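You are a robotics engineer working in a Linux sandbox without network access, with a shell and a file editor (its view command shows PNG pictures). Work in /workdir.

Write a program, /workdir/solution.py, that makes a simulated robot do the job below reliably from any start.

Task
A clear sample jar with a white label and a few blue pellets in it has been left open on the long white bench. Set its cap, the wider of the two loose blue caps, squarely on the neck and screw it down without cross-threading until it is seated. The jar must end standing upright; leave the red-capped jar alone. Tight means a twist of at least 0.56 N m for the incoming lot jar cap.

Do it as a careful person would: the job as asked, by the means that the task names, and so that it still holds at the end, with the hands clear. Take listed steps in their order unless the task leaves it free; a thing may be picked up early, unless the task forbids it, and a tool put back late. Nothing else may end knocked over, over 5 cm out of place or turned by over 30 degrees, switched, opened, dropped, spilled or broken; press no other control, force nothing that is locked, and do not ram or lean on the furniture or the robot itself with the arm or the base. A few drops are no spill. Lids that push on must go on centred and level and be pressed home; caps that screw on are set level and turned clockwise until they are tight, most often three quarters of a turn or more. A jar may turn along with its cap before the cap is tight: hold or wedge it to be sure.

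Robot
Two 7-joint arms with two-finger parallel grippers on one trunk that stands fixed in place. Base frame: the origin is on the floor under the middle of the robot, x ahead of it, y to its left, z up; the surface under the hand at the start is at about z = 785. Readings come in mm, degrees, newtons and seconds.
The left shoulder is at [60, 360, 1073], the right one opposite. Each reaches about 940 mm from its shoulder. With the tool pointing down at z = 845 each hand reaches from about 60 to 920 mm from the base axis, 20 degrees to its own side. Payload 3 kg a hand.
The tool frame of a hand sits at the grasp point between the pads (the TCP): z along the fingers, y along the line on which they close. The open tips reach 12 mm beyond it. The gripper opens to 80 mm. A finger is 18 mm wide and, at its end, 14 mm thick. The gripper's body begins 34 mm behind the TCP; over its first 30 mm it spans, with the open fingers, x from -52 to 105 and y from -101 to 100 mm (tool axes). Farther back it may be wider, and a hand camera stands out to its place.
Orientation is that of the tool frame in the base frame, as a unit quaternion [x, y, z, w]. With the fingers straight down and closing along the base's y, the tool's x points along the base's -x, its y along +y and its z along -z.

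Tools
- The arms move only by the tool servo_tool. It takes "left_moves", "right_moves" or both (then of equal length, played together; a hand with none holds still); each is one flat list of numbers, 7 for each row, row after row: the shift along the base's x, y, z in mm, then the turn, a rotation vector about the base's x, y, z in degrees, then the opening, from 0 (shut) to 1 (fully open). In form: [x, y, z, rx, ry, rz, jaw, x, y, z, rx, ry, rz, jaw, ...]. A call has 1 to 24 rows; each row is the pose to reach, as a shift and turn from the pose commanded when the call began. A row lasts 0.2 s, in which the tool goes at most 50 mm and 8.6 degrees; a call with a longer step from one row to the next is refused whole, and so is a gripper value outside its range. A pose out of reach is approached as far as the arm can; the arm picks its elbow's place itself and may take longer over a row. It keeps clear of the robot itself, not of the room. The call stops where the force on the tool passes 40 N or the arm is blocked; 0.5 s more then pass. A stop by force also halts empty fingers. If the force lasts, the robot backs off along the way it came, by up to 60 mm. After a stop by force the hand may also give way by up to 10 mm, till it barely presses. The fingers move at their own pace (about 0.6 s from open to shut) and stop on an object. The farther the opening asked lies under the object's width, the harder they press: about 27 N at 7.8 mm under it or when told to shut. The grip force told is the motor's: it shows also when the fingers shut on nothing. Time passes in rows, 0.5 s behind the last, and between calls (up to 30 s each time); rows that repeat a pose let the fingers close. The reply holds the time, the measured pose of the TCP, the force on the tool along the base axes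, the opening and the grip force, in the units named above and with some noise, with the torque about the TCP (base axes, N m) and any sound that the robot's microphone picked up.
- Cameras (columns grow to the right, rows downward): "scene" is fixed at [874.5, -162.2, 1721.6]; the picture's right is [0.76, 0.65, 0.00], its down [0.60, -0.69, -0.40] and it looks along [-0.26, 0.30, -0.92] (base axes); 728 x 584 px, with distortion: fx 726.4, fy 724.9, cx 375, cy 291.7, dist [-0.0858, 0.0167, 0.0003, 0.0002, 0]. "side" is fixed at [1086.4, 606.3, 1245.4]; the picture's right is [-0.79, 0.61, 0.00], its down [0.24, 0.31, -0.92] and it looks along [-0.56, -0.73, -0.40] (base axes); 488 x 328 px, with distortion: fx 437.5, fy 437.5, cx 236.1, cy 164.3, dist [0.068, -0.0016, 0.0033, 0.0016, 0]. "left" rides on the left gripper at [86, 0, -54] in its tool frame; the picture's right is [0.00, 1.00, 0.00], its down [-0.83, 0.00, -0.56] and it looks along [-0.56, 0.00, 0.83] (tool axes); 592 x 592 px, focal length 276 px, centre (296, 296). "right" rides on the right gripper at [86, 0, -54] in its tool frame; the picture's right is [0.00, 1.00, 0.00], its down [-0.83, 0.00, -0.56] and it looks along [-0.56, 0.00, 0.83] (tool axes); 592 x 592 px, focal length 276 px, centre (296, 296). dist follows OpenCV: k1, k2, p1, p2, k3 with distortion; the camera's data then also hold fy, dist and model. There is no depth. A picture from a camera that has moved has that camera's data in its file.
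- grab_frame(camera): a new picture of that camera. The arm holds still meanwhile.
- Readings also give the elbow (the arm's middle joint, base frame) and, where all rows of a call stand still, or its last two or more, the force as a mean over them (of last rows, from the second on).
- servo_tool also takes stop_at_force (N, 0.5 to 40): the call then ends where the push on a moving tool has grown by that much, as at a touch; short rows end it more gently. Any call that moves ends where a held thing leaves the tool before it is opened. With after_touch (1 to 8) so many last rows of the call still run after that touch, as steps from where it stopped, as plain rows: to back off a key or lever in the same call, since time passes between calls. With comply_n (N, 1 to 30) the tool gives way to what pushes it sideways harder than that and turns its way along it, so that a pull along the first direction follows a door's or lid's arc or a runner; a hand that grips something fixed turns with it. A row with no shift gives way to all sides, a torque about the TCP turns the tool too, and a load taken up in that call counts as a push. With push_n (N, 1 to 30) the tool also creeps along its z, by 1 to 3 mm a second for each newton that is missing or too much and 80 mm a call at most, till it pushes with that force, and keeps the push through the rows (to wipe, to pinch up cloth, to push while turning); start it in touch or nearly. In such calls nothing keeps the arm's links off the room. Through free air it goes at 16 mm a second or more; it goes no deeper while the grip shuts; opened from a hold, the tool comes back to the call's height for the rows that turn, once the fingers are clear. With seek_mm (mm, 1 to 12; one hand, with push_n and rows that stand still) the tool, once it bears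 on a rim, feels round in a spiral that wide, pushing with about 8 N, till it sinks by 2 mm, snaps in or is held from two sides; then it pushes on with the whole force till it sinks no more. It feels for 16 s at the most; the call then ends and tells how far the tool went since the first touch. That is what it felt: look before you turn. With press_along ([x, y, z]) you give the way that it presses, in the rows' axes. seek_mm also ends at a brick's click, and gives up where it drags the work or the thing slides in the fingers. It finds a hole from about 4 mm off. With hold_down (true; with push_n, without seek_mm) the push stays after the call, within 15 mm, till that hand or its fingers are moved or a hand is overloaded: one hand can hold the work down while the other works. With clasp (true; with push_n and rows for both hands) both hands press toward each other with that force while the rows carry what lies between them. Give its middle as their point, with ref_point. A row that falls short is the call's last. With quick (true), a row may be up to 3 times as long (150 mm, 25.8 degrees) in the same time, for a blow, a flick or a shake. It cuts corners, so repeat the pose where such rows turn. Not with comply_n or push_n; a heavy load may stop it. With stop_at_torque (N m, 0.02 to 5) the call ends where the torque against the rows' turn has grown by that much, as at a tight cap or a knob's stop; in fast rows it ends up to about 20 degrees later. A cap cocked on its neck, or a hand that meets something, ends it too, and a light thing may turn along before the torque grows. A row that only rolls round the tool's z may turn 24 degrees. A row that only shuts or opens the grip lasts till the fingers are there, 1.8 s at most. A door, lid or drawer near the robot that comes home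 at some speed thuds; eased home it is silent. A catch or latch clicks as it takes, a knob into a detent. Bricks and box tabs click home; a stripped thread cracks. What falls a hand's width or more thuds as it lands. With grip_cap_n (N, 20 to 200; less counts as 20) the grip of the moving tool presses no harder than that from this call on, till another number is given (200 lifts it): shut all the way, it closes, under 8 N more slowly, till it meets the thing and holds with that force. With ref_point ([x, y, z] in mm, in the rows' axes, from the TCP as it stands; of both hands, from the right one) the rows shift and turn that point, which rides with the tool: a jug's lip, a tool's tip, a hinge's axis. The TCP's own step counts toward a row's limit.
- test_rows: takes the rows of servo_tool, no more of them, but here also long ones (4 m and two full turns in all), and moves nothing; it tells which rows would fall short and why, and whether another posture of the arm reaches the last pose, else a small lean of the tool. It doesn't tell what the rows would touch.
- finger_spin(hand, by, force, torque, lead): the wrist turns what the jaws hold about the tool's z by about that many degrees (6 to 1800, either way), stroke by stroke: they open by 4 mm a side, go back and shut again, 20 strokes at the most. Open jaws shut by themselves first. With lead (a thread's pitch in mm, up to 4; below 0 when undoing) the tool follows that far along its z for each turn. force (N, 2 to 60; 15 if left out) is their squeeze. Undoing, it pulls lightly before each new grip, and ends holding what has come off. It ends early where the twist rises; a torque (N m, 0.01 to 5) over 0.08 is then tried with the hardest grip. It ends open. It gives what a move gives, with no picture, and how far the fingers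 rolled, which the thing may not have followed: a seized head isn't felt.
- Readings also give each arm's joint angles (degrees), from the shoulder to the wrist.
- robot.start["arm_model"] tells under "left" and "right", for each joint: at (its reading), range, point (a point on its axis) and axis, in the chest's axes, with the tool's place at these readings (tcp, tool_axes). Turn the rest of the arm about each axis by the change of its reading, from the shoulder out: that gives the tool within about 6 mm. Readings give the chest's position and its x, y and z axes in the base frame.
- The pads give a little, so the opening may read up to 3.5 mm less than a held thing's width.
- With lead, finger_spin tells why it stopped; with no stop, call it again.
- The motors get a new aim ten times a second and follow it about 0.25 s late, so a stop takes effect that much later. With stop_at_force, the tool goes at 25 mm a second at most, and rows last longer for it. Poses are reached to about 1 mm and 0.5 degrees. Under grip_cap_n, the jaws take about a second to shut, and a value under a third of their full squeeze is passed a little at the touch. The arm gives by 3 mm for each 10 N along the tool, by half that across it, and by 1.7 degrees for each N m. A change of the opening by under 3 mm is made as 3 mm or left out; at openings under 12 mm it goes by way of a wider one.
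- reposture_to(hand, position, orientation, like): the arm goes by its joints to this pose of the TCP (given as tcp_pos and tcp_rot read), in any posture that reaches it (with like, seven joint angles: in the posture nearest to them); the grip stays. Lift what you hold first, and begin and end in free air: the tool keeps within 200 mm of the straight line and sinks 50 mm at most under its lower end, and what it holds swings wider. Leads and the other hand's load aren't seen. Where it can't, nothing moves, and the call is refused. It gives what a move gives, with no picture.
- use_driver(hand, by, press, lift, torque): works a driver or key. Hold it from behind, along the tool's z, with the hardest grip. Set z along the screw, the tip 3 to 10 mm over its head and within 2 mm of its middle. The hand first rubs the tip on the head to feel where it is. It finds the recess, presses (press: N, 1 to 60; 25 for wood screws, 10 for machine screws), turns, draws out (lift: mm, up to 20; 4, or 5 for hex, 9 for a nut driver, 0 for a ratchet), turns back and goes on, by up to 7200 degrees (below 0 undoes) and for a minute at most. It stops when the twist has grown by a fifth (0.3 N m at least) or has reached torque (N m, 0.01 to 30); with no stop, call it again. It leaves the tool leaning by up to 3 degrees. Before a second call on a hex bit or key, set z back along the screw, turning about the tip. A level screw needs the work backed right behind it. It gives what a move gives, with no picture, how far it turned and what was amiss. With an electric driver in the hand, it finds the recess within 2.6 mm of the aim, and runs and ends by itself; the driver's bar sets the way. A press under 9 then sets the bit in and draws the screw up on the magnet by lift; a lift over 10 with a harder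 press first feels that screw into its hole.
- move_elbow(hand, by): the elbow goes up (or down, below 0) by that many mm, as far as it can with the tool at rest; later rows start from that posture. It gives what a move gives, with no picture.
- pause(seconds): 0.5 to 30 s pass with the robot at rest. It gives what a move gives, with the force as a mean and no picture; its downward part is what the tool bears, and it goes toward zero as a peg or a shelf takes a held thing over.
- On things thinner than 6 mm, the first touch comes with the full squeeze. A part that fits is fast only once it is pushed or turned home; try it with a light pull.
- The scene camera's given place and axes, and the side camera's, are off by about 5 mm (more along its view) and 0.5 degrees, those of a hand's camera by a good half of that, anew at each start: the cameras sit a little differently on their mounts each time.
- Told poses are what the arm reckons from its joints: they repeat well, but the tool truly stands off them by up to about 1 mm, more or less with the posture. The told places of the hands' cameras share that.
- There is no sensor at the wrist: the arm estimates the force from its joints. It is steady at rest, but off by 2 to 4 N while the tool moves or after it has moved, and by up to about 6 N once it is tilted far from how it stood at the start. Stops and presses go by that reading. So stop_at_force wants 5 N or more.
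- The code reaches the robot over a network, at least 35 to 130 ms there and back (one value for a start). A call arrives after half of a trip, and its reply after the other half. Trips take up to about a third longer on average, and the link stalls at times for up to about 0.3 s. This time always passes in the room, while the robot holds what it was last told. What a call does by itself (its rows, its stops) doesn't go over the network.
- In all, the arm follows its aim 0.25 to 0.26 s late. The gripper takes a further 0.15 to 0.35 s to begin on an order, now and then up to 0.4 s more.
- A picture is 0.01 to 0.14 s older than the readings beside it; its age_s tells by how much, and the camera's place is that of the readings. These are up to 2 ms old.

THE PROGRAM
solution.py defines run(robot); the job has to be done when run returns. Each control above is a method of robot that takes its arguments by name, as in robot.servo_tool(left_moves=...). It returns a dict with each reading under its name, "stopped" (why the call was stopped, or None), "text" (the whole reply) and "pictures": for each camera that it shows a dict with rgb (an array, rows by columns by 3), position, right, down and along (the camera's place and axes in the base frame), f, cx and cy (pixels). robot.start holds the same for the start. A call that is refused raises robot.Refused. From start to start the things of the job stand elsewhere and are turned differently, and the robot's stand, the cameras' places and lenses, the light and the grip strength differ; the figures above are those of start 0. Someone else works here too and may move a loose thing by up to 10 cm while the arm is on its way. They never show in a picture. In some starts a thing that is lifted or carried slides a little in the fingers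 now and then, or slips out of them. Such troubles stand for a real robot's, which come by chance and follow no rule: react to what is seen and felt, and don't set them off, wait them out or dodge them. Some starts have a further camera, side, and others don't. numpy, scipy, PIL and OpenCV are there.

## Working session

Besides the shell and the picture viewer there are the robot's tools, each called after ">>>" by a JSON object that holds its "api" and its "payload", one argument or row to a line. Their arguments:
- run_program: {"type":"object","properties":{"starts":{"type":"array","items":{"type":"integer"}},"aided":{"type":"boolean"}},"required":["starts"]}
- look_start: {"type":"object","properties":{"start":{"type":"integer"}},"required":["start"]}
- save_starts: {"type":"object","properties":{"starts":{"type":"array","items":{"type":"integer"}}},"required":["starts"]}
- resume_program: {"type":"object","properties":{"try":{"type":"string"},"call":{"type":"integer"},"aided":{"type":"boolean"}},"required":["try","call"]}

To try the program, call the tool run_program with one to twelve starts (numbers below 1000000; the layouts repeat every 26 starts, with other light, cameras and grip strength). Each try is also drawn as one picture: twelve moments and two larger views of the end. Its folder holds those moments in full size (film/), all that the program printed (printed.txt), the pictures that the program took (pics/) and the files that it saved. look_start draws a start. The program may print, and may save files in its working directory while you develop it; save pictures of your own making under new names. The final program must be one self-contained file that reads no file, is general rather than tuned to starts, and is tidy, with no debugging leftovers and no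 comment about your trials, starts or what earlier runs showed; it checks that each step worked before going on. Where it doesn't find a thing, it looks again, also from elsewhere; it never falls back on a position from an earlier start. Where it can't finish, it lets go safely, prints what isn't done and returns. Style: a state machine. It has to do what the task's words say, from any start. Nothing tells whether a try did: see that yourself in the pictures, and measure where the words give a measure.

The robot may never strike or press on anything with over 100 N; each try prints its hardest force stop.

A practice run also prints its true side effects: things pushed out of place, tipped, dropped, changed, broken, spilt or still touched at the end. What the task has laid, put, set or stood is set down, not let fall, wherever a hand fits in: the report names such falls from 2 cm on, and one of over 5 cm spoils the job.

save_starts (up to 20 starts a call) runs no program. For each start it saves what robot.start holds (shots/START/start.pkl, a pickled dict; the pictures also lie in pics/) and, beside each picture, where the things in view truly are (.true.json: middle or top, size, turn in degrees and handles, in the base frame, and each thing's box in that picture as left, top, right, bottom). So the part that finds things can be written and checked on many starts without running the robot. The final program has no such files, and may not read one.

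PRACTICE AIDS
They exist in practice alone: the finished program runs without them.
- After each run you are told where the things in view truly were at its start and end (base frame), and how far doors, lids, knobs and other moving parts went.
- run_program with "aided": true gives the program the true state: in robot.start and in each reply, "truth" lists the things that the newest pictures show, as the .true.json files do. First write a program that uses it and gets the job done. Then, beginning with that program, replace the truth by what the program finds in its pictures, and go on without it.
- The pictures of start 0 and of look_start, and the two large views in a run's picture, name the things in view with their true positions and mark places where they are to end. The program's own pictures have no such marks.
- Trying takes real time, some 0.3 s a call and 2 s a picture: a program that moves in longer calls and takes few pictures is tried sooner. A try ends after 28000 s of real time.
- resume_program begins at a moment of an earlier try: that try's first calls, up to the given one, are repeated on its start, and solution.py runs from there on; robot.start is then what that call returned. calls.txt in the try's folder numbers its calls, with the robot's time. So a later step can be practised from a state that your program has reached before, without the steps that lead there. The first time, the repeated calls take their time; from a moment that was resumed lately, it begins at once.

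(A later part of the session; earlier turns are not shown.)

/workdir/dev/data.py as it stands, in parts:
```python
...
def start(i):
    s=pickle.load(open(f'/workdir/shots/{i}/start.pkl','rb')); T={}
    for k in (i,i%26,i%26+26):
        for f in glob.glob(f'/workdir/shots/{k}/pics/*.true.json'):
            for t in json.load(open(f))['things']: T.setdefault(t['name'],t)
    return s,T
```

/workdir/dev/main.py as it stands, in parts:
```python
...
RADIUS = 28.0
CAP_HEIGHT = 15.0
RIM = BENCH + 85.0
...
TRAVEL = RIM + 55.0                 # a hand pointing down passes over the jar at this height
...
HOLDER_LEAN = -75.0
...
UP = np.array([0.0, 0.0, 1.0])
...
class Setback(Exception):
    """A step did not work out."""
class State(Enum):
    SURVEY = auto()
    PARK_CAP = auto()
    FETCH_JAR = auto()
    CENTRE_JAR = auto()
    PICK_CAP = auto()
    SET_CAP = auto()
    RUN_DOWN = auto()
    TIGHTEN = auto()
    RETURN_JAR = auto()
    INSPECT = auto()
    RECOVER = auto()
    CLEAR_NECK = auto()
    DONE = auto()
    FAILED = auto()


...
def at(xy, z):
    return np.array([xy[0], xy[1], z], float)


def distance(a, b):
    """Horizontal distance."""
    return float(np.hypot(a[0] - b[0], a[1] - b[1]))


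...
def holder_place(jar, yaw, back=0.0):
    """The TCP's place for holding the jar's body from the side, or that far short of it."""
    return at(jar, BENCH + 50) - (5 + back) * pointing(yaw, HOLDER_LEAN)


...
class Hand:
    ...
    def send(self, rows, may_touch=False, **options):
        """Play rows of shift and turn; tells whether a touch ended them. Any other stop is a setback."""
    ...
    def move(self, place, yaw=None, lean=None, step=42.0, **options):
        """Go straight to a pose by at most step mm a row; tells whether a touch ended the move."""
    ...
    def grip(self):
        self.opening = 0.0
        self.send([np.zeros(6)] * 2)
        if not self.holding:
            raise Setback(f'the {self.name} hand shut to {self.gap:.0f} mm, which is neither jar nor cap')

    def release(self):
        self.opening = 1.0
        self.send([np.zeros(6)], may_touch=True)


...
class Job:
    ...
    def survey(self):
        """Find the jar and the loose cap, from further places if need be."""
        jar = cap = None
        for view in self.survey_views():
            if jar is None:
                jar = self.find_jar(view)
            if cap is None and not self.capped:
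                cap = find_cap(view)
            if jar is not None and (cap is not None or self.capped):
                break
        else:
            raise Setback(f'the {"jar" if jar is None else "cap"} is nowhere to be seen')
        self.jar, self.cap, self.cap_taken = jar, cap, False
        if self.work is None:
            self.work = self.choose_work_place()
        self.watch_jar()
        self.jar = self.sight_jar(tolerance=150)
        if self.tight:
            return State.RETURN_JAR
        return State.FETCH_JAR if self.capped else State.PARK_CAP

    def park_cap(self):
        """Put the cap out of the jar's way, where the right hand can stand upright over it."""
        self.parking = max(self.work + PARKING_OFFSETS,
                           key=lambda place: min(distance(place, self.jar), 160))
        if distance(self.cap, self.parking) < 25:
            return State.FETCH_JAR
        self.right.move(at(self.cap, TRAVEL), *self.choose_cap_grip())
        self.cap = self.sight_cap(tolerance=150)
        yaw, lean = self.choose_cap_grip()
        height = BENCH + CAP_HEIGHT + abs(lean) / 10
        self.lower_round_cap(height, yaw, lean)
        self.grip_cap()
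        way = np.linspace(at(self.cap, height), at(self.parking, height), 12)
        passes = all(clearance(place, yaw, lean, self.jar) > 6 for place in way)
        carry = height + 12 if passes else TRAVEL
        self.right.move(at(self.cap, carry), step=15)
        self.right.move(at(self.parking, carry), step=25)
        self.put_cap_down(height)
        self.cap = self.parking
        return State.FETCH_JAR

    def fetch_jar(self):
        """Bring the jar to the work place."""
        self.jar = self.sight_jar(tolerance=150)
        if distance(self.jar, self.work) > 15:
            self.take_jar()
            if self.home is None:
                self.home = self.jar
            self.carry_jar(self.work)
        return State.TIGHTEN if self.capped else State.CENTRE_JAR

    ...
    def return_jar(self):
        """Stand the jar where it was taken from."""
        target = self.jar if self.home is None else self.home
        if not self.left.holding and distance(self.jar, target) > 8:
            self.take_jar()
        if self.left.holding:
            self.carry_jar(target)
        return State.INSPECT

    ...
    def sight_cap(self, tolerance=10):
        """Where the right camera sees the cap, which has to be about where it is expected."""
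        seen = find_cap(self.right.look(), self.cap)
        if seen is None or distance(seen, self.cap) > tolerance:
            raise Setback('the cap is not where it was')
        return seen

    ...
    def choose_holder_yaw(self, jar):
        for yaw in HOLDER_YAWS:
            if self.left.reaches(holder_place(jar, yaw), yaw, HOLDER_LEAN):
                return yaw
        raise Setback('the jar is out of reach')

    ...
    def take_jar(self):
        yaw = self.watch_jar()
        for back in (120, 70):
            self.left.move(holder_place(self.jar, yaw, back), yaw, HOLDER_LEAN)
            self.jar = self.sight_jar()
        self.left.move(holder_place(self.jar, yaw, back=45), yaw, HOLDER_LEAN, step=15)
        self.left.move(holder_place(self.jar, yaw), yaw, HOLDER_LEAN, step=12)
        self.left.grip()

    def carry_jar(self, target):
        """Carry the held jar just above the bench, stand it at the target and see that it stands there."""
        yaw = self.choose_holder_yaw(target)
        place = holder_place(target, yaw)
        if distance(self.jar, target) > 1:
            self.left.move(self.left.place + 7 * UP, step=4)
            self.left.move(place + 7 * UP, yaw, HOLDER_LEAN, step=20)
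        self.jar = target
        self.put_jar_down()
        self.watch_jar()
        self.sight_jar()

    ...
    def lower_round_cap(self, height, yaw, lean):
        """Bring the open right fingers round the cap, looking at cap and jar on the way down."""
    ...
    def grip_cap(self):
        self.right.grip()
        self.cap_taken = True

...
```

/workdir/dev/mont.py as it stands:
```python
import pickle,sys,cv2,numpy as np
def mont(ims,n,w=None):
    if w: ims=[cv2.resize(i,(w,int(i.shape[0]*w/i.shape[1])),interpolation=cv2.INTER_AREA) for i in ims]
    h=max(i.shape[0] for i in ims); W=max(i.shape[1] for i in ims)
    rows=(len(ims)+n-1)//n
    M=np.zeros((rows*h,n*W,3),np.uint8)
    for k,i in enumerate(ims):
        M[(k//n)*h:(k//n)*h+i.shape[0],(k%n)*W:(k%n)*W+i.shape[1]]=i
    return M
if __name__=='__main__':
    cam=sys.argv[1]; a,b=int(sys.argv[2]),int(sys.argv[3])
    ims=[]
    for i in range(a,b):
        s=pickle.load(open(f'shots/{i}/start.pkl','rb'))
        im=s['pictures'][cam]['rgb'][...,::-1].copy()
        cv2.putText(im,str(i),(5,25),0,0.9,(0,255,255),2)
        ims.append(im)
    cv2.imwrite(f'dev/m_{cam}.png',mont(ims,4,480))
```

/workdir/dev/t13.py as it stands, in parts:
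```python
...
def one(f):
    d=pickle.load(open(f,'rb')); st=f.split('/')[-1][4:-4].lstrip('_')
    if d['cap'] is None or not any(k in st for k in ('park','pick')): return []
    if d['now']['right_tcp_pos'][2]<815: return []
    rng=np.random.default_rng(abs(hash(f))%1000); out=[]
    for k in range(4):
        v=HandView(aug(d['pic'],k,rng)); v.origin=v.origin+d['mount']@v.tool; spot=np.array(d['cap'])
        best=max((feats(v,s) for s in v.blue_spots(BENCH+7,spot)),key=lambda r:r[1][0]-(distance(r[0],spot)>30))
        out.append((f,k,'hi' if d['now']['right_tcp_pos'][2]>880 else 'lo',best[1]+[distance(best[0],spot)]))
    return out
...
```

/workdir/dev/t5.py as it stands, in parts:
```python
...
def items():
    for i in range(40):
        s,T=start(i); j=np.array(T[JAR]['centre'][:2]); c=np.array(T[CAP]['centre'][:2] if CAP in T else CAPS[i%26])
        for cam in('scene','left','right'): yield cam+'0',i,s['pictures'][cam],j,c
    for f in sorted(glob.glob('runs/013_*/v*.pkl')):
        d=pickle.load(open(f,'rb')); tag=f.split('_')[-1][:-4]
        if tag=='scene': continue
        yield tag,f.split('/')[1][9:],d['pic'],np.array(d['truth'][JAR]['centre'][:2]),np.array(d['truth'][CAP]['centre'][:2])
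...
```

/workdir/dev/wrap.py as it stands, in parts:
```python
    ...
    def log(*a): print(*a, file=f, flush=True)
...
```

```bash
cd /workdir; for d in runs/019_* runs/021_*; do echo -n "${d:5} "; grep -E "> find_(cap|open_jar) " $d/log.txt | head -6 | sed 's/   > find_//; s/open_//' | tr '\n' ' '; echo; done; ls runs/021_start40 | head -30 | tr '\n' ' '; head -5 runs/021_start40/calls.txt | cut -c1-200
```

```text
019_start1 jar [899.2 101.6] cap [824.3 -95.6] jar [902.8  95.3] cap [ 829.5 -101.2] jar [903.1  95.1] cap [ 829.5 -101.4] 
019_start10 jar [844.3  20.6] cap [ 775.2 -150.1] jar [850.9  23. ] cap [ 780.4 -151.7] jar [851.2  22.7] cap [ 780.2 -151.3] 
019_start11 jar [726.4  15.2] cap [732.8 -91.9] jar [722.5   7.4] cap [729.7 -99.8] jar [722.5   7.4] cap [ 729.5 -100. ] 
019_start12 jar [876.9  53.4] cap [ 782.2 -156.3] jar [876.   64.5] cap [ 780.3 -150.2] jar [875.7  64.8] cap [ 779.9 -150.6] 
019_start13 jar [762.8 120.9] cap [771.  -56.5] jar [772.4 126. ] cap [778.9 -51.3] jar [772.4 126.3] cap [779.3 -51.3] 
019_start2 jar [777.9 128.9] cap [ 772.9 -101.2] jar [784.6 130.2] cap [ 780.1 -100.3] jar [785.2 130.8] cap [ 779.5 -100.5] 
019_start3 jar [762.1 136.6] cap [ 743.8 -101.4] jar [746.8 137.5] cap [730.2 -99. ] jar [746.5 137.8] cap [729.8 -99.8] 
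019_start5 jar [829.1  79.2] cap [ 780.5 -106.6] jar [828.   89.2] cap [ 779.5 -100.4] jar [827.7  89.5] cap [ 780.1 -100.4] 
019_start6 jar [875.9 133.9] cap [781.6 -95.8] jar [873.  135.2] cap [ 778.6 -100.2] jar [873.2 134.5] cap [ 778.6 -100.2] 
019_start7 jar [805.8  21.7] cap [ 780.  -153.4] jar [803.8  24.5] cap [ 780.4 -150.8] jar [803.8  25.4] cap [ 780.  -150.4] 
019_start8 jar [792.7 -11.6] cap [ 740.6 -168.4] jar [782.5   4.3] cap [ 729.1 -150.9] jar [781.9   4.3] cap [ 729.7 -150.5] 
019_start9 jar [850.6 130.4] cap [787.9 -98.3] jar [840.9 128.3] cap [779.1 -99.5] jar [840.9 128.9] cap [779.7 -99.3] 
021_start40 jar [841.5 151.9] cap [ 782.6 -108.7] jar [839.2 163.6] cap [ 779.8 -100.7] jar [839.5 162.8] cap [ 780.2 -100.3] 
021_start41 jar [824.3  33.3] cap [ 786.2 -150.7] jar [819.1  32.5] cap [ 780.  -151.1] jar [819.4  33.3] cap [ 780.4 -150.7] 
021_start42 jar [820.4  90.2] cap [822.8 -92.5] jar [827.6  82.7] cap [ 831.6 -101.3] jar [827.6  82.8] cap [ 830.4 -101.1] 
021_start43 jar [815.8  24.8] cap [ 823.4 -146.5] jar [820.6  22.4] cap [ 828.3 -150.9] jar [820.6  21.8] cap [ 828.9 -150.5] 
021_start44 jar [838.  103.2] cap [777.9 -49.1] jar [840.4 102.3] cap [780.7 -50.9] jar [840.6 102.4] cap [779.7 -51.1] 
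021_start45 jar [796.   72.4] cap [ 731.8 -150.6] jar [796.3  75.4] cap [ 730.8 -150.2] jar [796.4  75.6] cap [ 731.  -149.6] 
021_start46 jar [838.4 -53.4] cap [ 786.3 -142.5] jar [834.2 -60.6] cap [ 780.7 -150.7] jar [834.  -60.6] cap [ 779.7 -150.7] 
021_start47 jar [804.5  44.2] cap [ 725.7 -145.9] jar [807.2  41.8] cap [ 729.5 -151.3] jar [807.2  41.8] cap [ 729.7 -150.9] 
021_start48 jar [925.7 107.5] cap [837.8 -99.3] jar [920.3 107.3] cap [830.7 -98.7] jar [920.3 107. ] cap [830.9 -98.9] 
021_start49 jar [831.7  25.6] cap [ 740.7 -102.1] jar [822.8  30.4] cap [729.7 -99.9] jar [822.8  30.2] cap [730.7 -99.5] 
021_start50 jar [758.5 105.1] cap [730.3 -92.9] jar [760.9 103.6] cap [ 729.7 -101.3] jar None jar [758.5 105. ] 
021_start51 jar [797.2 152.4] cap [772.2 -96.8] jar [805.  148.2] cap [ 778.6 -101.4] jar [805.  148.2] cap [ 778.8 -101. ] 
calls.txt film film.png log.txt pics printed.txt solution.py v01_survey_scene.pkl v02_survey_left.pkl v03_park_cap_right.pkl v04_park_cap_left.pkl v05_park_cap_right.pkl v06_fetch_jar_left.pkl v07_fetch_jar_left.pkl v08_fetch_jar_left.pkl v09_centre_jar_left.pkl v10_pick_cap_right.pkl v11_pick_cap_left.pkl v12_pick_cap_right.pkl v13_pick_cap_right.pkl v14_pick_cap_right.pkl v15_set_cap_left.pkl v16_set_cap_right.pkl v17_set_cap_right.pkl v18_tighten_left.pkl v19_return_jar_left.pkl v20_inspect_left.pkl 1 0.3 s grab_frame
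2 0.6 s test_rows
3 4.5 s servo_tool
4 4.6 s grab_frame
5 4.8 s test_rows
```

```bash
cd /workdir; python - <<'EOF'
p='dev/main.py'; s=open(p).read()
def rep(a,b,n=1):
    global s
    assert s.count(a)==n,(a,s.count(a)); s=s.replace(a,b)
rep("    PARK_CAP = auto()\n","    MAKE_ROOM = auto()\n    PARK_CAP = auto()\n")
rep('''        return State.FETCH_JAR if self.capped else State.PARK_CAP

''','''        return State.FETCH_JAR if self.capped else State.MAKE_ROOM

    def make_room(self):
        """Stand the jar aside unless the cap lies well to its right, where the right hand has room."""
        if self.jar[1] - self.cap[1] < 70:
            self.take_jar()
            self.carry_jar(np.array([self.work[0], max(self.work[1], self.cap[1] + 170)]))
        return State.PARK_CAP

''')
rep('''        self.cap = self.sight_cap(tolerance=150)
''','''        self.cap = self.sight_cap(tolerance=50)
''')
rep('''            self.take_jar()
            if self.home is None:
                self.home = self.jar
''','''            self.take_jar()
''')
rep('''        target = self.jar if self.home is None else self.home
        if not self.left.holding and distance(self.jar, target) > 8:
            self.take_jar()
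        if self.left.holding:
            self.carry_jar(target)
''','''        if not self.left.holding and distance(self.jar, self.home) > 8:
            self.take_jar()
        if self.left.holding:
            self.carry_jar(self.home)
''')
rep('''        self.left.grip()

''','''        self.left.grip()
        if self.home is None:
            self.home = self.jar

''')
rep('''        """Carry the held jar just above the bench, stand it at the target and see that it stands there."""
        yaw = self.choose_holder_yaw(target)
        place = holder_place(target, yaw)
        if distance(self.jar, target) > 1:
            self.left.move(self.left.place + 7 * UP, step=4)
            self.left.move(place + 7 * UP, yaw, HOLDER_LEAN, step=20)
''','''        """Carry the held jar just above the bench, stand it at the target and see that it stands there."""
        yaw = self.choose_holder_yaw(target)
        way = np.linspace(self.jar, target, 20)
        over_cap = not self.capped and any(distance(place, self.cap) < 3 * RADIUS for place in way)
        lift = (7 + CAP_HEIGHT * over_cap) * UP
        if distance(self.jar, target) > 1:
            self.left.move(self.left.place + lift, step=4)
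            self.left.move(holder_place(target, yaw) + lift, yaw, HOLDER_LEAN, step=20)
''')
open(p,'w').write(s)
EOF
cat > dev/faults.py <<'EOF'


SCEN = __SCEN__
def HOOK(job, log):
    key = round(float(job.right.place[0]), 1)
    name, *arg = SCEN[min(SCEN, key=lambda k: abs(k - key))]
    log('SCENARIO', name, arg); print('SCENARIO', name, arg)
    def once(obj, meth, fn, when=lambda *a, **k: True):
        old = getattr(obj, meth); st = {'done': False}
        def w(*a, **k):
            if not st['done'] and when(*a, **k):
                st['done'] = True; return fn(old, *a, **k)
            return old(*a, **k)
        setattr(obj, meth, w)
    def drop(hand):
        hand.opening = 0.8; hand.send([np.zeros(6)] * 2, may_touch=True); hand.opening = 0.0
        raise Setback('injected drop')
    if name == 'drop_cap':
        def f(old):
            on = at(job.jar, RIM) - job.cap_offset + 14 * UP
            job.right.move(at(job.right.place, on[2]), step=20); job.right.move(on + [arg[0], arg[1], 0], step=25); drop(job.right)
        once(job, 'set_cap', f)
    if name in ('cap_by_jar', 'cap_at'):
        def f(old):
            job.park_cap(); job.fetch_jar()
            job.lower_round_cap(800, 55, 0); job.grip_cap()
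            tgt = job.jar + arg[:2] if name == 'cap_by_jar' else np.array(arg[:2], float)
            job.left.move(job.left.place + [-40, 200, 60])
            job.right.move(at(job.cap, TRAVEL)); job.right.move(at(tgt, TRAVEL), arg[2], arg[3])
            job.right.move(at(tgt, 812), step=20); job.right.release(); job.right.move(at(tgt, TRAVEL))
            raise Setback('scrambled')
        once(job, 'make_room', f)
    if name == 'tighten':
        def f(old):
            old(); job.right.grip(); raise Setback('injected')
        once(job, 'stroke', f)
    if name == 'drop_jar':
        def f(old, target):
            job.left.move(job.left.place + 7 * UP, step=4)
            job.left.move(job.left.place + at(0.4 * (target - job.jar), 0), step=20); drop(job.left)
        once(job, 'carry_jar', f); once(job, 'carry_jar', f, lambda t: job.tight)
    if name == 'blind':
        old = job.survey_views
        job.survey_views = lambda: (v for i, v in enumerate(old()) if i >= arg[0] and i % 3)
    if name == 'give_up':
        globals()['MAX_SETBACKS'] = 0
        def f(old): raise Setback('injected')
        once(job, arg[0], f)
EOF
cat > dev/mk.py <<'EOF'
import sys,pickle
scen=eval(sys.argv[1]); S={}
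for i,v in scen.items():
    s=pickle.load(open(f'/workdir/shots/{i}/start.pkl','rb')); S[round(float(s['right_tcp_pos'][0]),1)]=v
assert len(S)==len(scen); print(S)
open('/workdir/solution.py','w').write(open('/workdir/dev/main.py').read()+open('/workdir/dev/wrap.py').read()+open('/workdir/dev/faults.py').read().replace('__SCEN__',repr(S)))
EOF
python dev/mk.py "{1:('drop_cap',0,0),2:('drop_cap',0,-18),3:('drop_cap',0,-36),5:('cap_by_jar',-20,75,165,0),6:('cap_at',905,-130,200,-38),7:('tighten',),8:('drop_jar',),9:('blind',3),10:('give_up','cap_slide')}"
```

```text
{564.4: ('drop_cap', 0, 0), 649.2: ('drop_cap', 0, -18), 580.7: ('drop_cap', 0, -36), 637.4: ('cap_by_jar', -20, 75, 165, 0), 500.5: ('cap_at', 905, -130, 200, -38), 607.0: ('tighten',), 593.2: ('drop_jar',), 625.7: ('blind', 3), 552.9: ('give_up', 'cap_slide')}
```

```bash
cd /workdir; python dev/mk.py "{6:('drop_cap',0,0),2:('drop_cap',0,-18),3:('drop_cap',0,-36),5:('cap_by_jar',-20,75,165,0),1:('cap_at',915,-130,200,-38),7:('tighten',),8:('drop_jar',),9:('blind',3),10:('give_up','cap_slide')}"
```

```text
{500.5: ('drop_cap', 0, 0), 649.2: ('drop_cap', 0, -18), 580.7: ('drop_cap', 0, -36), 637.4: ('cap_by_jar', -20, 75, 165, 0), 564.4: ('cap_at', 915, -130, 200, -38), 607.0: ('tighten',), 593.2: ('drop_jar',), 625.7: ('blind', 3), 552.9: ('give_up', 'cap_slide')}
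```

>>> {"api": "run_program", "payload": {
  "starts": [6,2,3,5,1,7,8,9,10],
  "aided": true
}}

```text
start 6: the program ran to its end; ended at 195 s after 156 calls; force stops 0; side effects: none; picture: runs/025_start6/film.png
truly, at the start (base frame, mm): incoming lot jar middle [875.0, 131.0, 827.0], turned 117.0 degrees; incoming lot jar cap middle [780.0, -100.0, 792.0], turned -90.0 degrees
truly, at the end (base frame, mm): incoming lot jar middle [874.0, 129.0, 827.0], turned 119.0 degrees; incoming lot jar cap middle [874.0, 129.0, 866.0], turned -7.0 degrees; test block middle [1025.0, 200.0, 791.0], turned 60.0 degrees; test block middle [1025.0, 140.0, 791.0], turned 78.0 degrees; plain bar rack middle [950.0, 540.0, 800.0], turned -90.0 degrees; hardness tester middle [1133.0, 355.0, 935.0], turned -90.0 degrees; test block middle [1025.0, 80.0, 791.0], turned 96.0 degrees; retain jar cap middle [895.0, -435.0, 856.0], turned -90.0 degrees; test plaque middle [1110.0, 180.0, 787.0], turned -75.0 degrees; retain jar middle [895.0, -435.0, 822.0], turned -90.0 degrees; test plaque middle [1110.0, 100.0, 787.0], turned -75.0 degrees; sample cup middle [1070.0, -10.0, 821.0], turned -90.0 degrees; test plaque middle [1200.0, 180.0, 787.0], turned -80.0 degrees; moulded cap middle [930.0, -500.0, 794.0], turned -90.0 degrees; gauge top drawer middle [807.0, -30.0, 666.0], slid to 0.0 (shut 0.0, open 410.0); colour meter power switch middle [1005.0, -233.0, 829.0], turned to -0.0 degrees (shut 0.0, open 24.0)
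truly, parts that move: hardness tester knob slides from 0 (shut) to 28 (open) mm: -0 at the start, -0 to -0 on the way, -0 at the end; thickness gauge power switch turns from 0 (shut) to 24 (open) degrees: -0 at the start, -0 to -0 on the way, -0 at the end; gauge plunger slides from 0 (shut) to 40 (open) mm: 39.9 at the start, 39.9 to 39.9 on the way, 39.9 at the end; gauge top drawer slides from 0 (shut) to 410 (open) mm: 0 at the start, 0 to 0 on the way, 0 at the end; specimen drawer slides from 0 (shut) to 410 (open) mm: 0 at the start, 0 to 0 on the way, 0 at the end; gloss meter button slides from 0 (shut) to 4 (open) mm: -0 at the start, -0 to -0 on the way, -0 at the end; colour meter power switch turns from 0 (shut) to 24 (open) degrees: -0 at the start, -0 to -0 on the way, -0 at the end; colour meter start button slides from 0 (shut) to 4 (open) mm: -0 at the start, -0 to -0 on the way, -0 at the end
SCENARIO drop_cap [0, 0]
SET_CAP: the right hand lost its hold
Done: the cap is tight and the jar stands upright in its place.

start 2: the program ran to its end; ended at 895 s after 850 calls; force stops 0; side effects: lot jar/cap tipped; picture: runs/025_start2/film.png
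truly, at the start (base frame, mm): incoming lot jar middle [785.0, 131.0, 827.0], turned -176.0 degrees; incoming lot jar cap middle [780.0, -100.0, 792.0], turned -90.0 degrees; retain jar cap middle [895.0, -435.0, 856.0], turned -90.0 degrees; gloss meter button middle [980.0, -120.0, 859.0], slid to -0.0 (shut 0.0, open 4.0)
truly, at the end (base frame, mm): incoming lot jar middle [717.0, 9.0, 827.0], turned -172.0 degrees; incoming lot jar cap middle [721.0, -200.0, 792.0], turned 97.0 degrees; retain jar middle [895.0, -435.0, 822.0], turned -90.0 degrees; gauge top drawer middle [807.0, -30.0, 666.0], slid to 0.0 (shut 0.0, open 410.0); test block middle [1025.0, 200.0, 791.0], turned 60.0 degrees; test block middle [1025.0, 140.0, 791.0], turned 78.0 degrees; test block middle [1025.0, 80.0, 791.0], turned 96.0 degrees; colour meter power switch middle [1005.0, -233.0, 829.0], turned to -0.0 degrees (shut 0.0, open 24.0); gloss meter button middle [980.0, -120.0, 859.0], slid to -0.0 (shut 0.0, open 4.0); gloss meter middle [980.0, -120.0, 820.0], turned -90.0 degrees
truly, parts that move: gloss meter button slides from 0 (shut) to 4 (open) mm: -0 at the start, -0 to -0 on the way, -0 at the end; hardness tester power switch turns from 0 (shut) to 24 (open) degrees: -0 at the start, -0 to -0 on the way, -0 at the end; hardness tester knob slides from 0 (shut) to 28 (open) mm: -0 at the start, -0 to -0 on the way, -0 at the end; gauge top drawer slides from 0 (shut) to 410 (open) mm: 0 at the start, 0 to 0 on the way, 0 at the end; specimen drawer slides from 0 (shut) to 410 (open) mm: 0 at the start, 0 to 0 on the way, 0 at the end; thickness gauge power switch turns from 0 (shut) to 24 (open) degrees: -0 at the start, -0 to -0 on the way, -0 at the end;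 colour meter power switch turns from 0 (shut) to 24 (open) degrees: -0 at the start, -0 to -0 on the way, -0 at the end; colour meter start button slides from 0 (shut) to 4 (open) mm: -0 at the start, -0 to -0 on the way, -0 at the end
SCENARIO drop_cap [0, -18]
SET_CAP: injected drop
SET_CAP: the cap does not drop over the neck
SET_CAP: the cap does not drop over the neck
SET_CAP: the cap has slid in the fingers
SET_CAP: the cap does not drop over the neck
SET_CAP: the cap has slid in the fingers
SET_CAP: the cap has slid in the fingers
SET_CAP: the cap has slid in the fingers
SET_CAP: the cap has slid in the fingers
SET_CAP: the cap does not drop over the neck
SET_CAP: the cap has slid in the fingers
Not done: the cap is not on the jar.

start 3: the program ran to its end; ended at 317 s after 304 calls; force stops 0; side effects: lot jar/cap tipped; picture: runs/025_start3/film.png
truly, at the start (base frame, mm): incoming lot jar middle [747.0, 135.0, 827.0], turned -47.0 degrees; incoming lot jar cap middle [730.0, -100.0, 792.0], turned -90.0 degrees; retain jar cap middle [845.0, -435.0, 856.0], turned -90.0 degrees
truly, at the end (base frame, mm): incoming lot jar middle [720.0, 1.0, 827.0], turned -50.0 degrees; incoming lot jar cap middle [710.0, -166.0, 792.0], turned 76.0 degrees; retain jar cap middle [845.0, -435.0, 856.0], turned -90.0 degrees; retain jar middle [845.0, -435.0, 822.0], turned -90.0 degrees; colour meter power switch middle [955.0, -233.0, 829.0], turned to -0.0 degrees (shut 0.0, open 24.0); colour meter start button middle [956.0, -376.0, 830.0], slid to -0.0 (shut 0.0, open 4.0); gloss meter button middle [930.0, -120.0, 859.0], slid to -0.0 (shut 0.0, open 4.0); moulded cap middle [880.0, -500.0, 794.0], turned -90.0 degrees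; gloss meter middle [930.0, -120.0, 820.0], turned -90.0 degrees; colour meter calibrate button middle [1000.0, -405.0, 899.0], slid to -0.0 (shut 0.0, open 4.0)
truly, parts that move: hardness tester knob slides from 0 (shut) to 28 (open) mm: -0 at the start, -0 to -0 on the way, -0 at the end; thickness gauge power switch turns from 0 (shut) to 24 (open) degrees: -0 at the start, -0 to -0 on the way, -0 at the end; gauge top drawer slides from 0 (shut) to 410 (open) mm: 0 at the start, 0 to 0 on the way, 0 at the end; specimen drawer slides from 0 (shut) to 410 (open) mm: 0 at the start, 0 to 0 on the way, 0 at the end; gloss meter button slides from 0 (shut) to 4 (open) mm: -0 at the start, -0 to -0 on the way, -0 at the end; colour meter power switch turns from 0 (shut) to 24 (open) degrees: -0 at the start, -0 to -0 on the way, -0 at the end; colour meter start button slides from 0 (shut) to 4 (open) mm: -0 at the start, -0 to -0 on the way, -0 at the end; colour meter calibrate button slides from 0 (shut) to 4 (open) mm: -0 at the start, -0 to -0 on the way, -0 at the end
SCENARIO drop_cap [0, -36]
SET_CAP: injected drop
SURVEY: the cap is nowhere to be seen
SURVEY: the cap is nowhere to be seen
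SURVEY: the cap is nowhere to be seen
SURVEY: the cap is nowhere to be seen
SURVEY: the cap is nowhere to be seen
SURVEY: the cap is nowhere to be seen
SURVEY: the cap is nowhere to be seen
SURVEY: the cap is nowhere to be seen
SURVEY: the cap is nowhere to be seen
SURVEY: the cap is nowhere to be seen
Not done: the cap is not on the jar.

start 5: the program ran to its end; ended at 223 s after 192 calls; force stops 3, the hardest at 50 N; side effects: none; picture: runs/025_start5/film.png
truly, at the start (base frame, mm): incoming lot jar middle [828.0, 88.0, 827.0], turned -137.0 degrees; incoming lot jar cap middle [780.0, -100.0, 792.0], turned -90.0 degrees; retain jar cap middle [895.0, -435.0, 856.0], turned -90.0 degrees
truly, at the end (base frame, mm): incoming lot jar middle [828.0, 89.0, 827.0], turned -150.0 degrees; incoming lot jar cap middle [828.0, 89.0, 866.0], turned 96.0 degrees; test block middle [1025.0, 200.0, 791.0], turned 60.0 degrees; test block middle [1025.0, 140.0, 791.0], turned 78.0 degrees; test bar middle [950.0, 506.0, 831.0], turned -90.0 degrees; test block middle [1025.0, 80.0, 791.0], turned 96.0 degrees; retain jar cap middle [895.0, -435.0, 856.0], turned -90.0 degrees; test bar middle [950.0, 540.0, 831.0], turned -90.0 degrees; plain bar rack middle [950.0, 540.0, 800.0], turned -90.0 degrees; retain jar middle [895.0, -435.0, 822.0], turned -90.0 degrees; test plaque middle [1110.0, 180.0, 787.0], turned -75.0 degrees; hardness tester middle [1133.0, 355.0, 935.0], turned -90.0 degrees; test bar middle [950.0, 574.0, 831.0], turned -90.0 degrees; test plaque middle [1110.0, 100.0, 787.0], turned -75.0 degrees; gauge top drawer middle [807.0, -30.0, 666.0], slid to 0.0 (shut 0.0, open 410.0); sample cup middle [1070.0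, -10.0, 821.0], turned -90.0 degrees
truly, parts that move: hardness tester power switch turns from 0 (shut) to 24 (open) degrees: -0 at the start, -0 to -0 on the way, -0 at the end; hardness tester knob slides from 0 (shut) to 28 (open) mm: -0 at the start, -0 to -0 on the way, -0 at the end; gauge top drawer slides from 0 (shut) to 410 (open) mm: 0 at the start, 0 to 0 on the way, 0 at the end; gloss meter button slides from 0 (shut) to 4 (open) mm: -0 at the start, -0 to -0 on the way, -0 at the end; colour meter power switch turns from 0 (shut) to 24 (open) degrees: -0 at the start, -0 to -0 on the way, -0 at the end; colour meter start button slides from 0 (shut) to 4 (open) mm: -0 at the start, -0 to -0 on the way, -0 at the end; colour meter calibrate button slides from 0 (shut) to 4 (open) mm: -0 at the start, -0 to -0 on the way, -0 at the end
SCENARIO cap_by_jar [-20, 75, 165, 0]
MAKE_ROOM: stopped in row 1 (right hand): the force on the tool passed its limit at 50 N (the readings are from after the stop); the commanded pose is now the measured one
RECOVER: stopped in row 1 (right hand): the force on the tool passed its limit at 40 N (the readings are from after the stop); the commanded pose is now the measured one
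RECOVER: stopped in row 1 (right hand): the force on the tool passed its limit at 40 N (the readings are from after the stop); the commanded pose is now the measured one
Done: the cap is tight and the jar stands upright in its place.

start 1: the program ran to its end; ended at 102 s after 236 calls; force stops 0; side effects: lot jar was pushed out of place; picture: runs/025_start1/film.png
truly, at the start (base frame, mm): incoming lot jar middle [902.0, 94.0, 827.0], turned -41.0 degrees
truly, at the end (base frame, mm): incoming lot jar middle [719.0, 1.0, 827.0], turned -56.0 degrees; retain jar cap middle [945.0, -435.0, 856.0], turned -90.0 degrees; gauge top drawer middle [857.0, -30.0, 666.0], slid to 0.0 (shut 0.0, open 410.0); retain jar middle [945.0, -435.0, 822.0], turned -90.0 degrees; incoming lot jar cap middle [931.0, -128.0, 792.0], turned 51.0 degrees; test block middle [1075.0, 200.0, 791.0], turned 60.0 degrees; test block middle [1075.0, 140.0, 791.0], turned 78.0 degrees; test block middle [1075.0, 80.0, 791.0], turned 96.0 degrees
truly, parts that move: hardness tester knob slides from 0 (shut) to 28 (open) mm: -0 at the start, -0 to -0 on the way, -0 at the end; gauge top drawer slides from 0 (shut) to 410 (open) mm: 0 at the start, 0 to 0 on the way, 0 at the end; gloss meter button slides from 0 (shut) to 4 (open) mm: -0 at the start, -0 to -0 on the way, -0 at the end; colour meter power switch turns from 0 (shut) to 24 (open) degrees: -0 at the start, -0 to -0 on the way, -0 at the end; colour meter start button slides from 0 (shut) to 4 (open) mm: -0 at the start, -0 to -0 on the way, -0 at the end; colour meter calibrate button slides from 0 (shut) to 4 (open) mm: -0 at the start, -0 to -0 on the way, -0 at the end
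SCENARIO cap_at [915, -130, 200, -38]
MAKE_ROOM: scrambled
PARK_CAP: the cap is out of reach
PARK_CAP: the cap is out of reach
PARK_CAP: the cap is out of reach
PARK_CAP: the cap is out of reach
PARK_CAP: the cap is out of reach
PARK_CAP: the cap is out of reach
PARK_CAP: the cap is out of reach
PARK_CAP: the cap is out of reach
PARK_CAP: the cap is out of reach
PARK_CAP: the cap is out of reach
Not done: the cap is not on the jar.

start 7: the program ran to its end; ended at 171 s after 136 calls; force stops 0; side effects: none; picture: runs/025_start7/film.png
truly, at the start (base frame, mm): incoming lot jar middle [804.0, 25.0, 827.0], turned 60.0 degrees; incoming lot jar cap middle [780.0, -150.0, 792.0], turned -90.0 degrees; retain jar cap middle [895.0, -485.0, 856.0], turned -90.0 degrees; retain jar middle [895.0, -485.0, 822.0], turned -90.0 degrees; gloss meter button middle [980.0, -170.0, 859.0], slid to -0.0 (shut 0.0, open 4.0); hardness tester power switch middle [1080.0, 259.0, 974.0], turned to -0.0 degrees (shut 0.0, open 24.0)
truly, at the end (base frame, mm): incoming lot jar middle [804.0, 24.0, 827.0], turned 56.0 degrees; incoming lot jar cap middle [804.0, 24.0, 866.0], turned -5.0 degrees; test block middle [1025.0, 150.0, 791.0], turned 60.0 degrees; test block middle [1025.0, 90.0, 791.0], turned 78.0 degrees; test bar middle [950.0, 456.0, 831.0], turned -90.0 degrees; test block middle [1025.0, 30.0, 791.0], turned 96.0 degrees; retain jar cap middle [895.0, -485.0, 856.0], turned -90.0 degrees; test bar middle [950.0, 490.0, 831.0], turned -90.0 degrees; plain bar rack middle [950.0, 490.0, 800.0], turned -90.0 degrees; retain jar middle [895.0, -485.0, 822.0], turned -90.0 degrees; gauge top drawer middle [807.0, -80.0, 666.0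], slid to 0.0 (shut 0.0, open 410.0); test plaque middle [1110.0, 130.0, 787.0], turned -75.0 degrees; test bar middle [950.0, 524.0, 831.0], turned -90.0 degrees; hardness tester middle [1133.0, 305.0, 935.0], turned -90.0 degrees; test plaque middle [1110.0, 50.0, 787.0], turned -75.0 degrees; gloss meter button middle [980.0, -170.0, 859.0], slid to -0.0 (shut 0.0, open 4.0)
truly, parts that move: gloss meter button slides from 0 (shut) to 4 (open) mm: -0 at the start, -0 to -0 on the way, -0 at the end; hardness tester power switch turns from 0 (shut) to 24 (open) degrees: -0 at the start, -0 to -0 on the way, -0 at the end; hardness tester knob slides from 0 (shut) to 28 (open) mm: -0 at the start, -0 to -0 on the way, -0 at the end; gauge top drawer slides from 0 (shut) to 410 (open) mm: 0 at the start, 0 to 0 on the way, 0 at the end; colour meter power switch turns from 0 (shut) to 24 (open) degrees: -0 at the start, -0 to -0 on the way, -0 at the end; colour meter start button slides from 0 (shut) to 4 (open) mm: -0 at the start, -0 to -0 on the way, -0 at the end; colour meter calibrate button slides from 0 (shut) to 4 (open) mm: -0 at the start, -0 to -0 on the way, -0 at the end
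SCENARIO tighten []
TIGHTEN: injected
Done: the cap is tight and the jar stands upright in its place.

start 8: the program ran to its end; ended at 177 s after 175 calls; force stops 0; side effects: none; picture: runs/025_start8/film.png
truly, at the start (base frame, mm): incoming lot jar middle [781.0, 4.0, 827.0], turned -122.0 degrees; incoming lot jar cap middle [730.0, -150.0, 792.0], turned -90.0 degrees; retain jar cap middle [845.0, -485.0, 856.0], turned -90.0 degrees; gloss meter button middle [930.0, -170.0, 859.0], slid to -0.0 (shut 0.0, open 4.0); retain jar middle [845.0, -485.0, 822.0], turned -90.0 degrees; gloss meter middle [930.0, -170.0, 820.0], turned -90.0 degrees; colour meter power switch middle [955.0, -283.0, 829.0], turned to -0.0 degrees (shut 0.0, open 24.0); test bar middle [900.0, 456.0, 831.0], turned -90.0 degrees; hardness tester power switch middle [1030.0, 259.0, 974.0], turned to -0.0 degrees (shut 0.0, open 24.0)
truly, at the end (base frame, mm): incoming lot jar middle [782.0, 3.0, 827.0], turned -120.0 degrees; incoming lot jar cap middle [782.0, 3.0, 866.0], turned 1.0 degrees; test block middle [975.0, 150.0, 791.0], turned 60.0 degrees; test block middle [975.0, 90.0, 791.0], turned 78.0 degrees; test block middle [975.0, 30.0, 791.0], turned 96.0 degrees; retain jar cap middle [845.0, -485.0, 856.0], turned -90.0 degrees; retain jar middle [845.0, -485.0, 822.0], turned -90.0 degrees; test plaque middle [1060.0, 130.0, 787.0], turned -75.0 degrees; gloss meter button middle [930.0, -170.0, 859.0], slid to -0.0 (shut 0.0, open 4.0); test plaque middle [1060.0, 50.0, 787.0], turned -75.0 degrees; colour meter power switch middle [955.0, -283.0, 829.0], turned to -0.0 degrees (shut 0.0, open 24.0); hardness tester middle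 [1083.0, 305.0, 935.0], turned -90.0 degrees; gloss meter middle [930.0, -170.0, 820.0], turned -90.0 degrees; plain bar rack middle [900.0, 490.0, 800.0], turned -90.0 degrees; sample cup middle [1020.0, -60.0, 821.0], turned -90.0 degrees; colour meter start button middle [956.0, -426.0, 830.0], slid to -0.0 (shut 0.0, open 4.0)
truly, parts that move: gloss meter button slides from 0 (shut) to 4 (open) mm: -0 at the start, -0 to -0 on the way, -0 at the end; colour meter power switch turns from 0 (shut) to 24 (open) degrees: -0 at the start, -0 to -0 on the way, -0 at the end; hardness tester power switch turns from 0 (shut) to 24 (open) degrees: -0 at the start, -0 to -0 on the way, -0 at the end; hardness tester knob slides from 0 (shut) to 28 (open) mm: -0 at the start, -0 to -0 on the way, -0 at the end; gauge top drawer slides from 0 (shut) to 410 (open) mm: 0 at the start, 0 to 0 on the way, 0 at the end; colour meter start button slides from 0 (shut) to 4 (open) mm: -0 at the start, -0 to -0 on the way, -0 at the end; colour meter calibrate button slides from 0 (shut) to 4 (open) mm: -0 at the start, -0 to -0 on the way, -0 at the end
SCENARIO drop_jar []
FETCH_JAR: injected drop
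RETURN_JAR: injected drop
Done: the cap is tight and the jar stands upright in its place.

start 9: the program ran to its end; ended at 151 s after 123 calls; force stops 0; side effects: none; picture: runs/025_start9/film.png
truly, at the start (base frame, mm): incoming lot jar middle [841.0, 126.0, 827.0], turned 89.0 degrees; incoming lot jar cap middle [780.0, -100.0, 792.0], turned -90.0 degrees; retain jar cap middle [895.0, -435.0, 856.0], turned -90.0 degrees; gloss meter button middle [980.0, -120.0, 859.0], slid to -0.0 (shut 0.0, open 4.0); retain jar middle [895.0, -435.0, 822.0], turned -90.0 degrees; gloss meter middle [980.0, -120.0, 820.0], turned -90.0 degrees; colour meter power switch middle [1005.0, -233.0, 829.0], turned to -0.0 degrees (shut 0.0, open 24.0)
truly, at the end (base frame, mm): incoming lot jar middle [841.0, 128.0, 827.0], turned 75.0 degrees; incoming lot jar cap middle [841.0, 128.0, 866.0], turned -15.0 degrees; test bar middle [950.0, 506.0, 831.0], turned -90.0 degrees; test block middle [1025.0, 200.0, 791.0], turned 60.0 degrees; test bar middle [950.0, 540.0, 831.0], turned -90.0 degrees; test block middle [1025.0, 140.0, 791.0], turned 78.0 degrees; plain bar rack middle [950.0, 540.0, 800.0], turned -90.0 degrees; test bar middle [950.0, 574.0, 831.0], turned -90.0 degrees; retain jar cap middle [895.0, -435.0, 856.0], turned -90.0 degrees; test block middle [1025.0, 80.0, 791.0], turned 96.0 degrees; hardness tester middle [1133.0, 355.0, 935.0], turned -90.0 degrees; retain jar middle [895.0, -435.0, 822.0], turned -90.0 degrees; test plaque middle [1110.0, 180.0, 787.0], turned -75.0 degrees; test plaque middle [1110.0, 100.0, 787.0], turned -75.0 degrees; gauge top drawer middle [807.0, -30.0, 666.0], slid to 0.0 (shut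 0.0, open 410.0); moulded cap middle [930.0, -500.0, 794.0], turned -90.0 degrees
truly, parts that move: gloss meter button slides from 0 (shut) to 4 (open) mm: -0 at the start, -0 to -0 on the way, -0 at the end; colour meter power switch turns from 0 (shut) to 24 (open) degrees: -0 at the start, -0 to -0 on the way, -0 at the end; hardness tester power switch turns from 0 (shut) to 24 (open) degrees: -0 at the start, -0 to -0 on the way, -0 at the end; hardness tester knob slides from 0 (shut) to 28 (open) mm: -0 at the start, -0 to -0 on the way, -0 at the end; thickness gauge power switch turns from 0 (shut) to 24 (open) degrees: -0 at the start, -0 to -0 on the way, -0 at the end; gauge top drawer slides from 0 (shut) to 410 (open) mm: 0 at the start, 0 to 0 on the way, 0 at the end; colour meter start button slides from 0 (shut) to 4 (open) mm: -0 at the start, -0 to -0 on the way, -0 at the end; colour meter calibrate button slides from 0 (shut) to 4 (open) mm: -0 at the start, -0 to -0 on the way, -0 at the end
SCENARIO blind [3]
Done: the cap is tight and the jar stands upright in its place.

start 10: the program ran to its end; ended at 83 s after 69 calls; force stops 0; side effects: none; picture: runs/025_start10/film.png
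truly, at the start (base frame, mm): incoming lot jar middle [851.0, 21.0, 827.0], turned -94.0 degrees; incoming lot jar cap middle [780.0, -150.0, 792.0], turned -90.0 degrees
truly, at the end (base frame, mm): incoming lot jar middle [719.0, 1.0, 827.0], turned -93.0 degrees; incoming lot jar cap middle [719.0, -201.0, 792.0], turned -90.0 degrees; retain jar cap middle [895.0, -485.0, 856.0], turned -90.0 degrees; test block middle [1025.0, 150.0, 791.0], turned 60.0 degrees; retain jar middle [895.0, -485.0, 822.0], turned -90.0 degrees; gauge top drawer middle [807.0, -80.0, 666.0], slid to 0.0 (shut 0.0, open 410.0); test block middle [1025.0, 90.0, 791.0], turned 78.0 degrees; test block middle [1025.0, 30.0, 791.0], turned 96.0 degrees; gloss meter button middle [980.0, -170.0, 859.0], slid to -0.0 (shut 0.0, open 4.0); test bar middle [950.0, 456.0, 831.0], turned -90.0 degrees; hardness tester power switch middle [1080.0, 259.0, 974.0], turned to -0.0 degrees (shut 0.0, open 24.0); colour meter power switch middle [1005.0, -283.0, 829.0], turned to -0.0 degrees (shut 0.0, open 24.0); gloss meter middle [980.0, -170.0, 820.0], turned -90.0 degrees; test bar middle [950.0, 490.0, 831.0], turned -90.0 degrees; colour meter start button middle [1006.0, -426.0, 830.0], slid to -0.0 (shut 0.0, open 4.0); plain bar rack middle [950.0, 490.0, 800.0], turned -90.0 degrees
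truly, parts that move: hardness tester power switch turns from 0 (shut) to 24 (open) degrees: -0 at the start, -0 to -0 on the way, -0 at the end; hardness tester knob slides from 0 (shut) to 28 (open) mm: -0 at the start, -0 to -0 on the way, -0 at the end; gauge top drawer slides from 0 (shut) to 410 (open) mm: 0 at the start, 0 to 0 on the way, 0 at the end; gloss meter button slides from 0 (shut) to 4 (open) mm: -0 at the start, -0 to -0 on the way, -0 at the end; colour meter power switch turns from 0 (shut) to 24 (open) degrees: -0 at the start, -0 to -0 on the way, -0 at the end; colour meter start button slides from 0 (shut) to 4 (open) mm: -0 at the start, -0 to -0 on the way, -0 at the end; colour meter calibrate button slides from 0 (shut) to 4 (open) mm: -0 at the start, -0 to -0 on the way, -0 at the end
SCENARIO give_up ['cap_slide']
SET_CAP: injected
Not done: the cap is not on the jar.
```

```bash
cd /workdir; cat dev/vp.py; for s in 2 3; do echo "--- $s"; grep -v "twist_signs\|ref_point" runs/025_start$s/log.txt | cut -c1-150 | sed -n '/== set_cap/,$p' | head -32; done
```

```text
import sys,cv2,pickle,glob
sys.path.insert(0,'/workdir/dev')
from mont import mont
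n=int(sys.argv[1]); w=int(sys.argv[2]); ims=[]
for a in sys.argv[3:]:
    f,*c=a.split(':'); f=sorted(glob.glob(f))[0]; im=pickle.load(open(f,'rb'))['pic']['rgb'][...,::-1].copy()
    if c:
        x0,y0,x1,y1=map(int,c[0].split(',')); im=im[y0:y1,x0:x1]
    im=cv2.resize(im,(w,int(im.shape[0]*w/im.shape[1])),interpolation=cv2.INTER_CUBIC if w>im.shape[1] else cv2.INTER_AREA)
    cv2.putText(im,'/'.join(f.split('/')[-2:]),(3,14),0,0.45,(0,255,255),1)
    ims.append(im)
cv2.imwrite('/workdir/dev/v.png',mont(ims,n))
--- 2
== set_cap
    t129.3 r n5 [ 718.8 -199.8  897.8] F [-1.1  0.7  0.6] gap 54.7 38.9 [] 
    t131.8 r n9 [719.5   0.8 899. ] F [-2.6  0.5  1.5] gap 54.7 38.8 [] 
  pic31 left JAR [720   1 827] y-176 t0 CAP [720   1 892] y97 t179
   > find_open_jar [719.8   0.4]
  pic32 right JAR [720   1 827] y-176 t0 CAP [720   1 892] y97 t179
   > cap_slide [-0.2  0.   0.2] 144.9
    t133.1 r n1 [718.9   1.5 895.7] F [-1.4  0.6  1.1] gap 54.7 39.1 [] 
    t133.9 r n1 [719.    1.7 891.6] F [-1.2  1.3  0.5] gap 54.7 38.6 [] 
    t134.6 r n1 [718.5   0.8 887.1] F [-1.3  2.2  1.7] gap 54.7 38.7 [] 
    t136.3 r n8 [719.3   1.2 884.3] F [-1.4  0.8  1. ] gap 54.7 38.7 ['stop_at_force'] stopped in row 6 (right hand): the force on the tool changed by
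  pic33 right JAR [720   1 828] y-176 t0 CAP [720   1 878] y97 t179
   > cap_slide [-0.1  0.   0.1] 144.9
    t137.4 r n1 [718.5   0.7 891.7] F [-2.5  1.2 -0.4] gap 54.7 39.2 [] 
    t138.2 r n1 [718.8   1.7 898.3] F [-1.8  1.7  0.3] gap 54.7 38.9 [] 
  pic34 left JAR [720   1 827] y-176 t0 CAP [720   1 892] y97 t179
   > find_open_jar [719.5   1.9]
  pic35 right JAR [720   1 827] y-176 t0 CAP [720   1 892] y97 t179
   > cap_slide [-0.1  0.   0.1] 145.0
    t139.6 r n1 [719.1   1.2 895.3] F [-1.6  2.5  2. ] gap 54.7 38.9 [] 
    t140.3 r n1 [718.8   1.1 891. ] F [-0.6  2.7  2.1] gap 54.7 39.0 [] 
    t141.1 r n1 [719.    1.2 887.9] F [-1.8  1.4  2.4] gap 54.7 38.9 [] 
    t142.8 r n8 [719.8   1.3 884.1] F [-0.5  2.5  1.3] gap 54.7 39.0 ['stop_at_force'] stopped in row 6 (right hand): the force on the tool changed by
  pic36 right JAR [720   1 828] y-176 t0 CAP [720   1 878] y97 t179
   > cap_slide [-0.1  0.   0.1] 144.8
    t143.9 r n1 [718.8   1.2 891.4] F [-1.4  2.6 -1.2] gap 54.7 38.6 [] 
    t144.6 r n1 [720.5   0.6 898.8] F [-2.3  2.2 -1. ] gap 54.7 39.0 [] 
  pic37 left JAR [720   1 827] y-176 t0 CAP [721   0 892] y97 t180
   > find_open_jar [720.4   0.7]
  pic38 right JAR [720   1 827] y-176 t0 CAP [721   0 892] y97 t180
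   > cap_slide [-0.2  0.   0.2] 145.0
    t145.9 r n1 [719.2   0.8 895.6] F [-1.3  2.3  0.5] gap 54.7 38.7 [] 
--- 3
```

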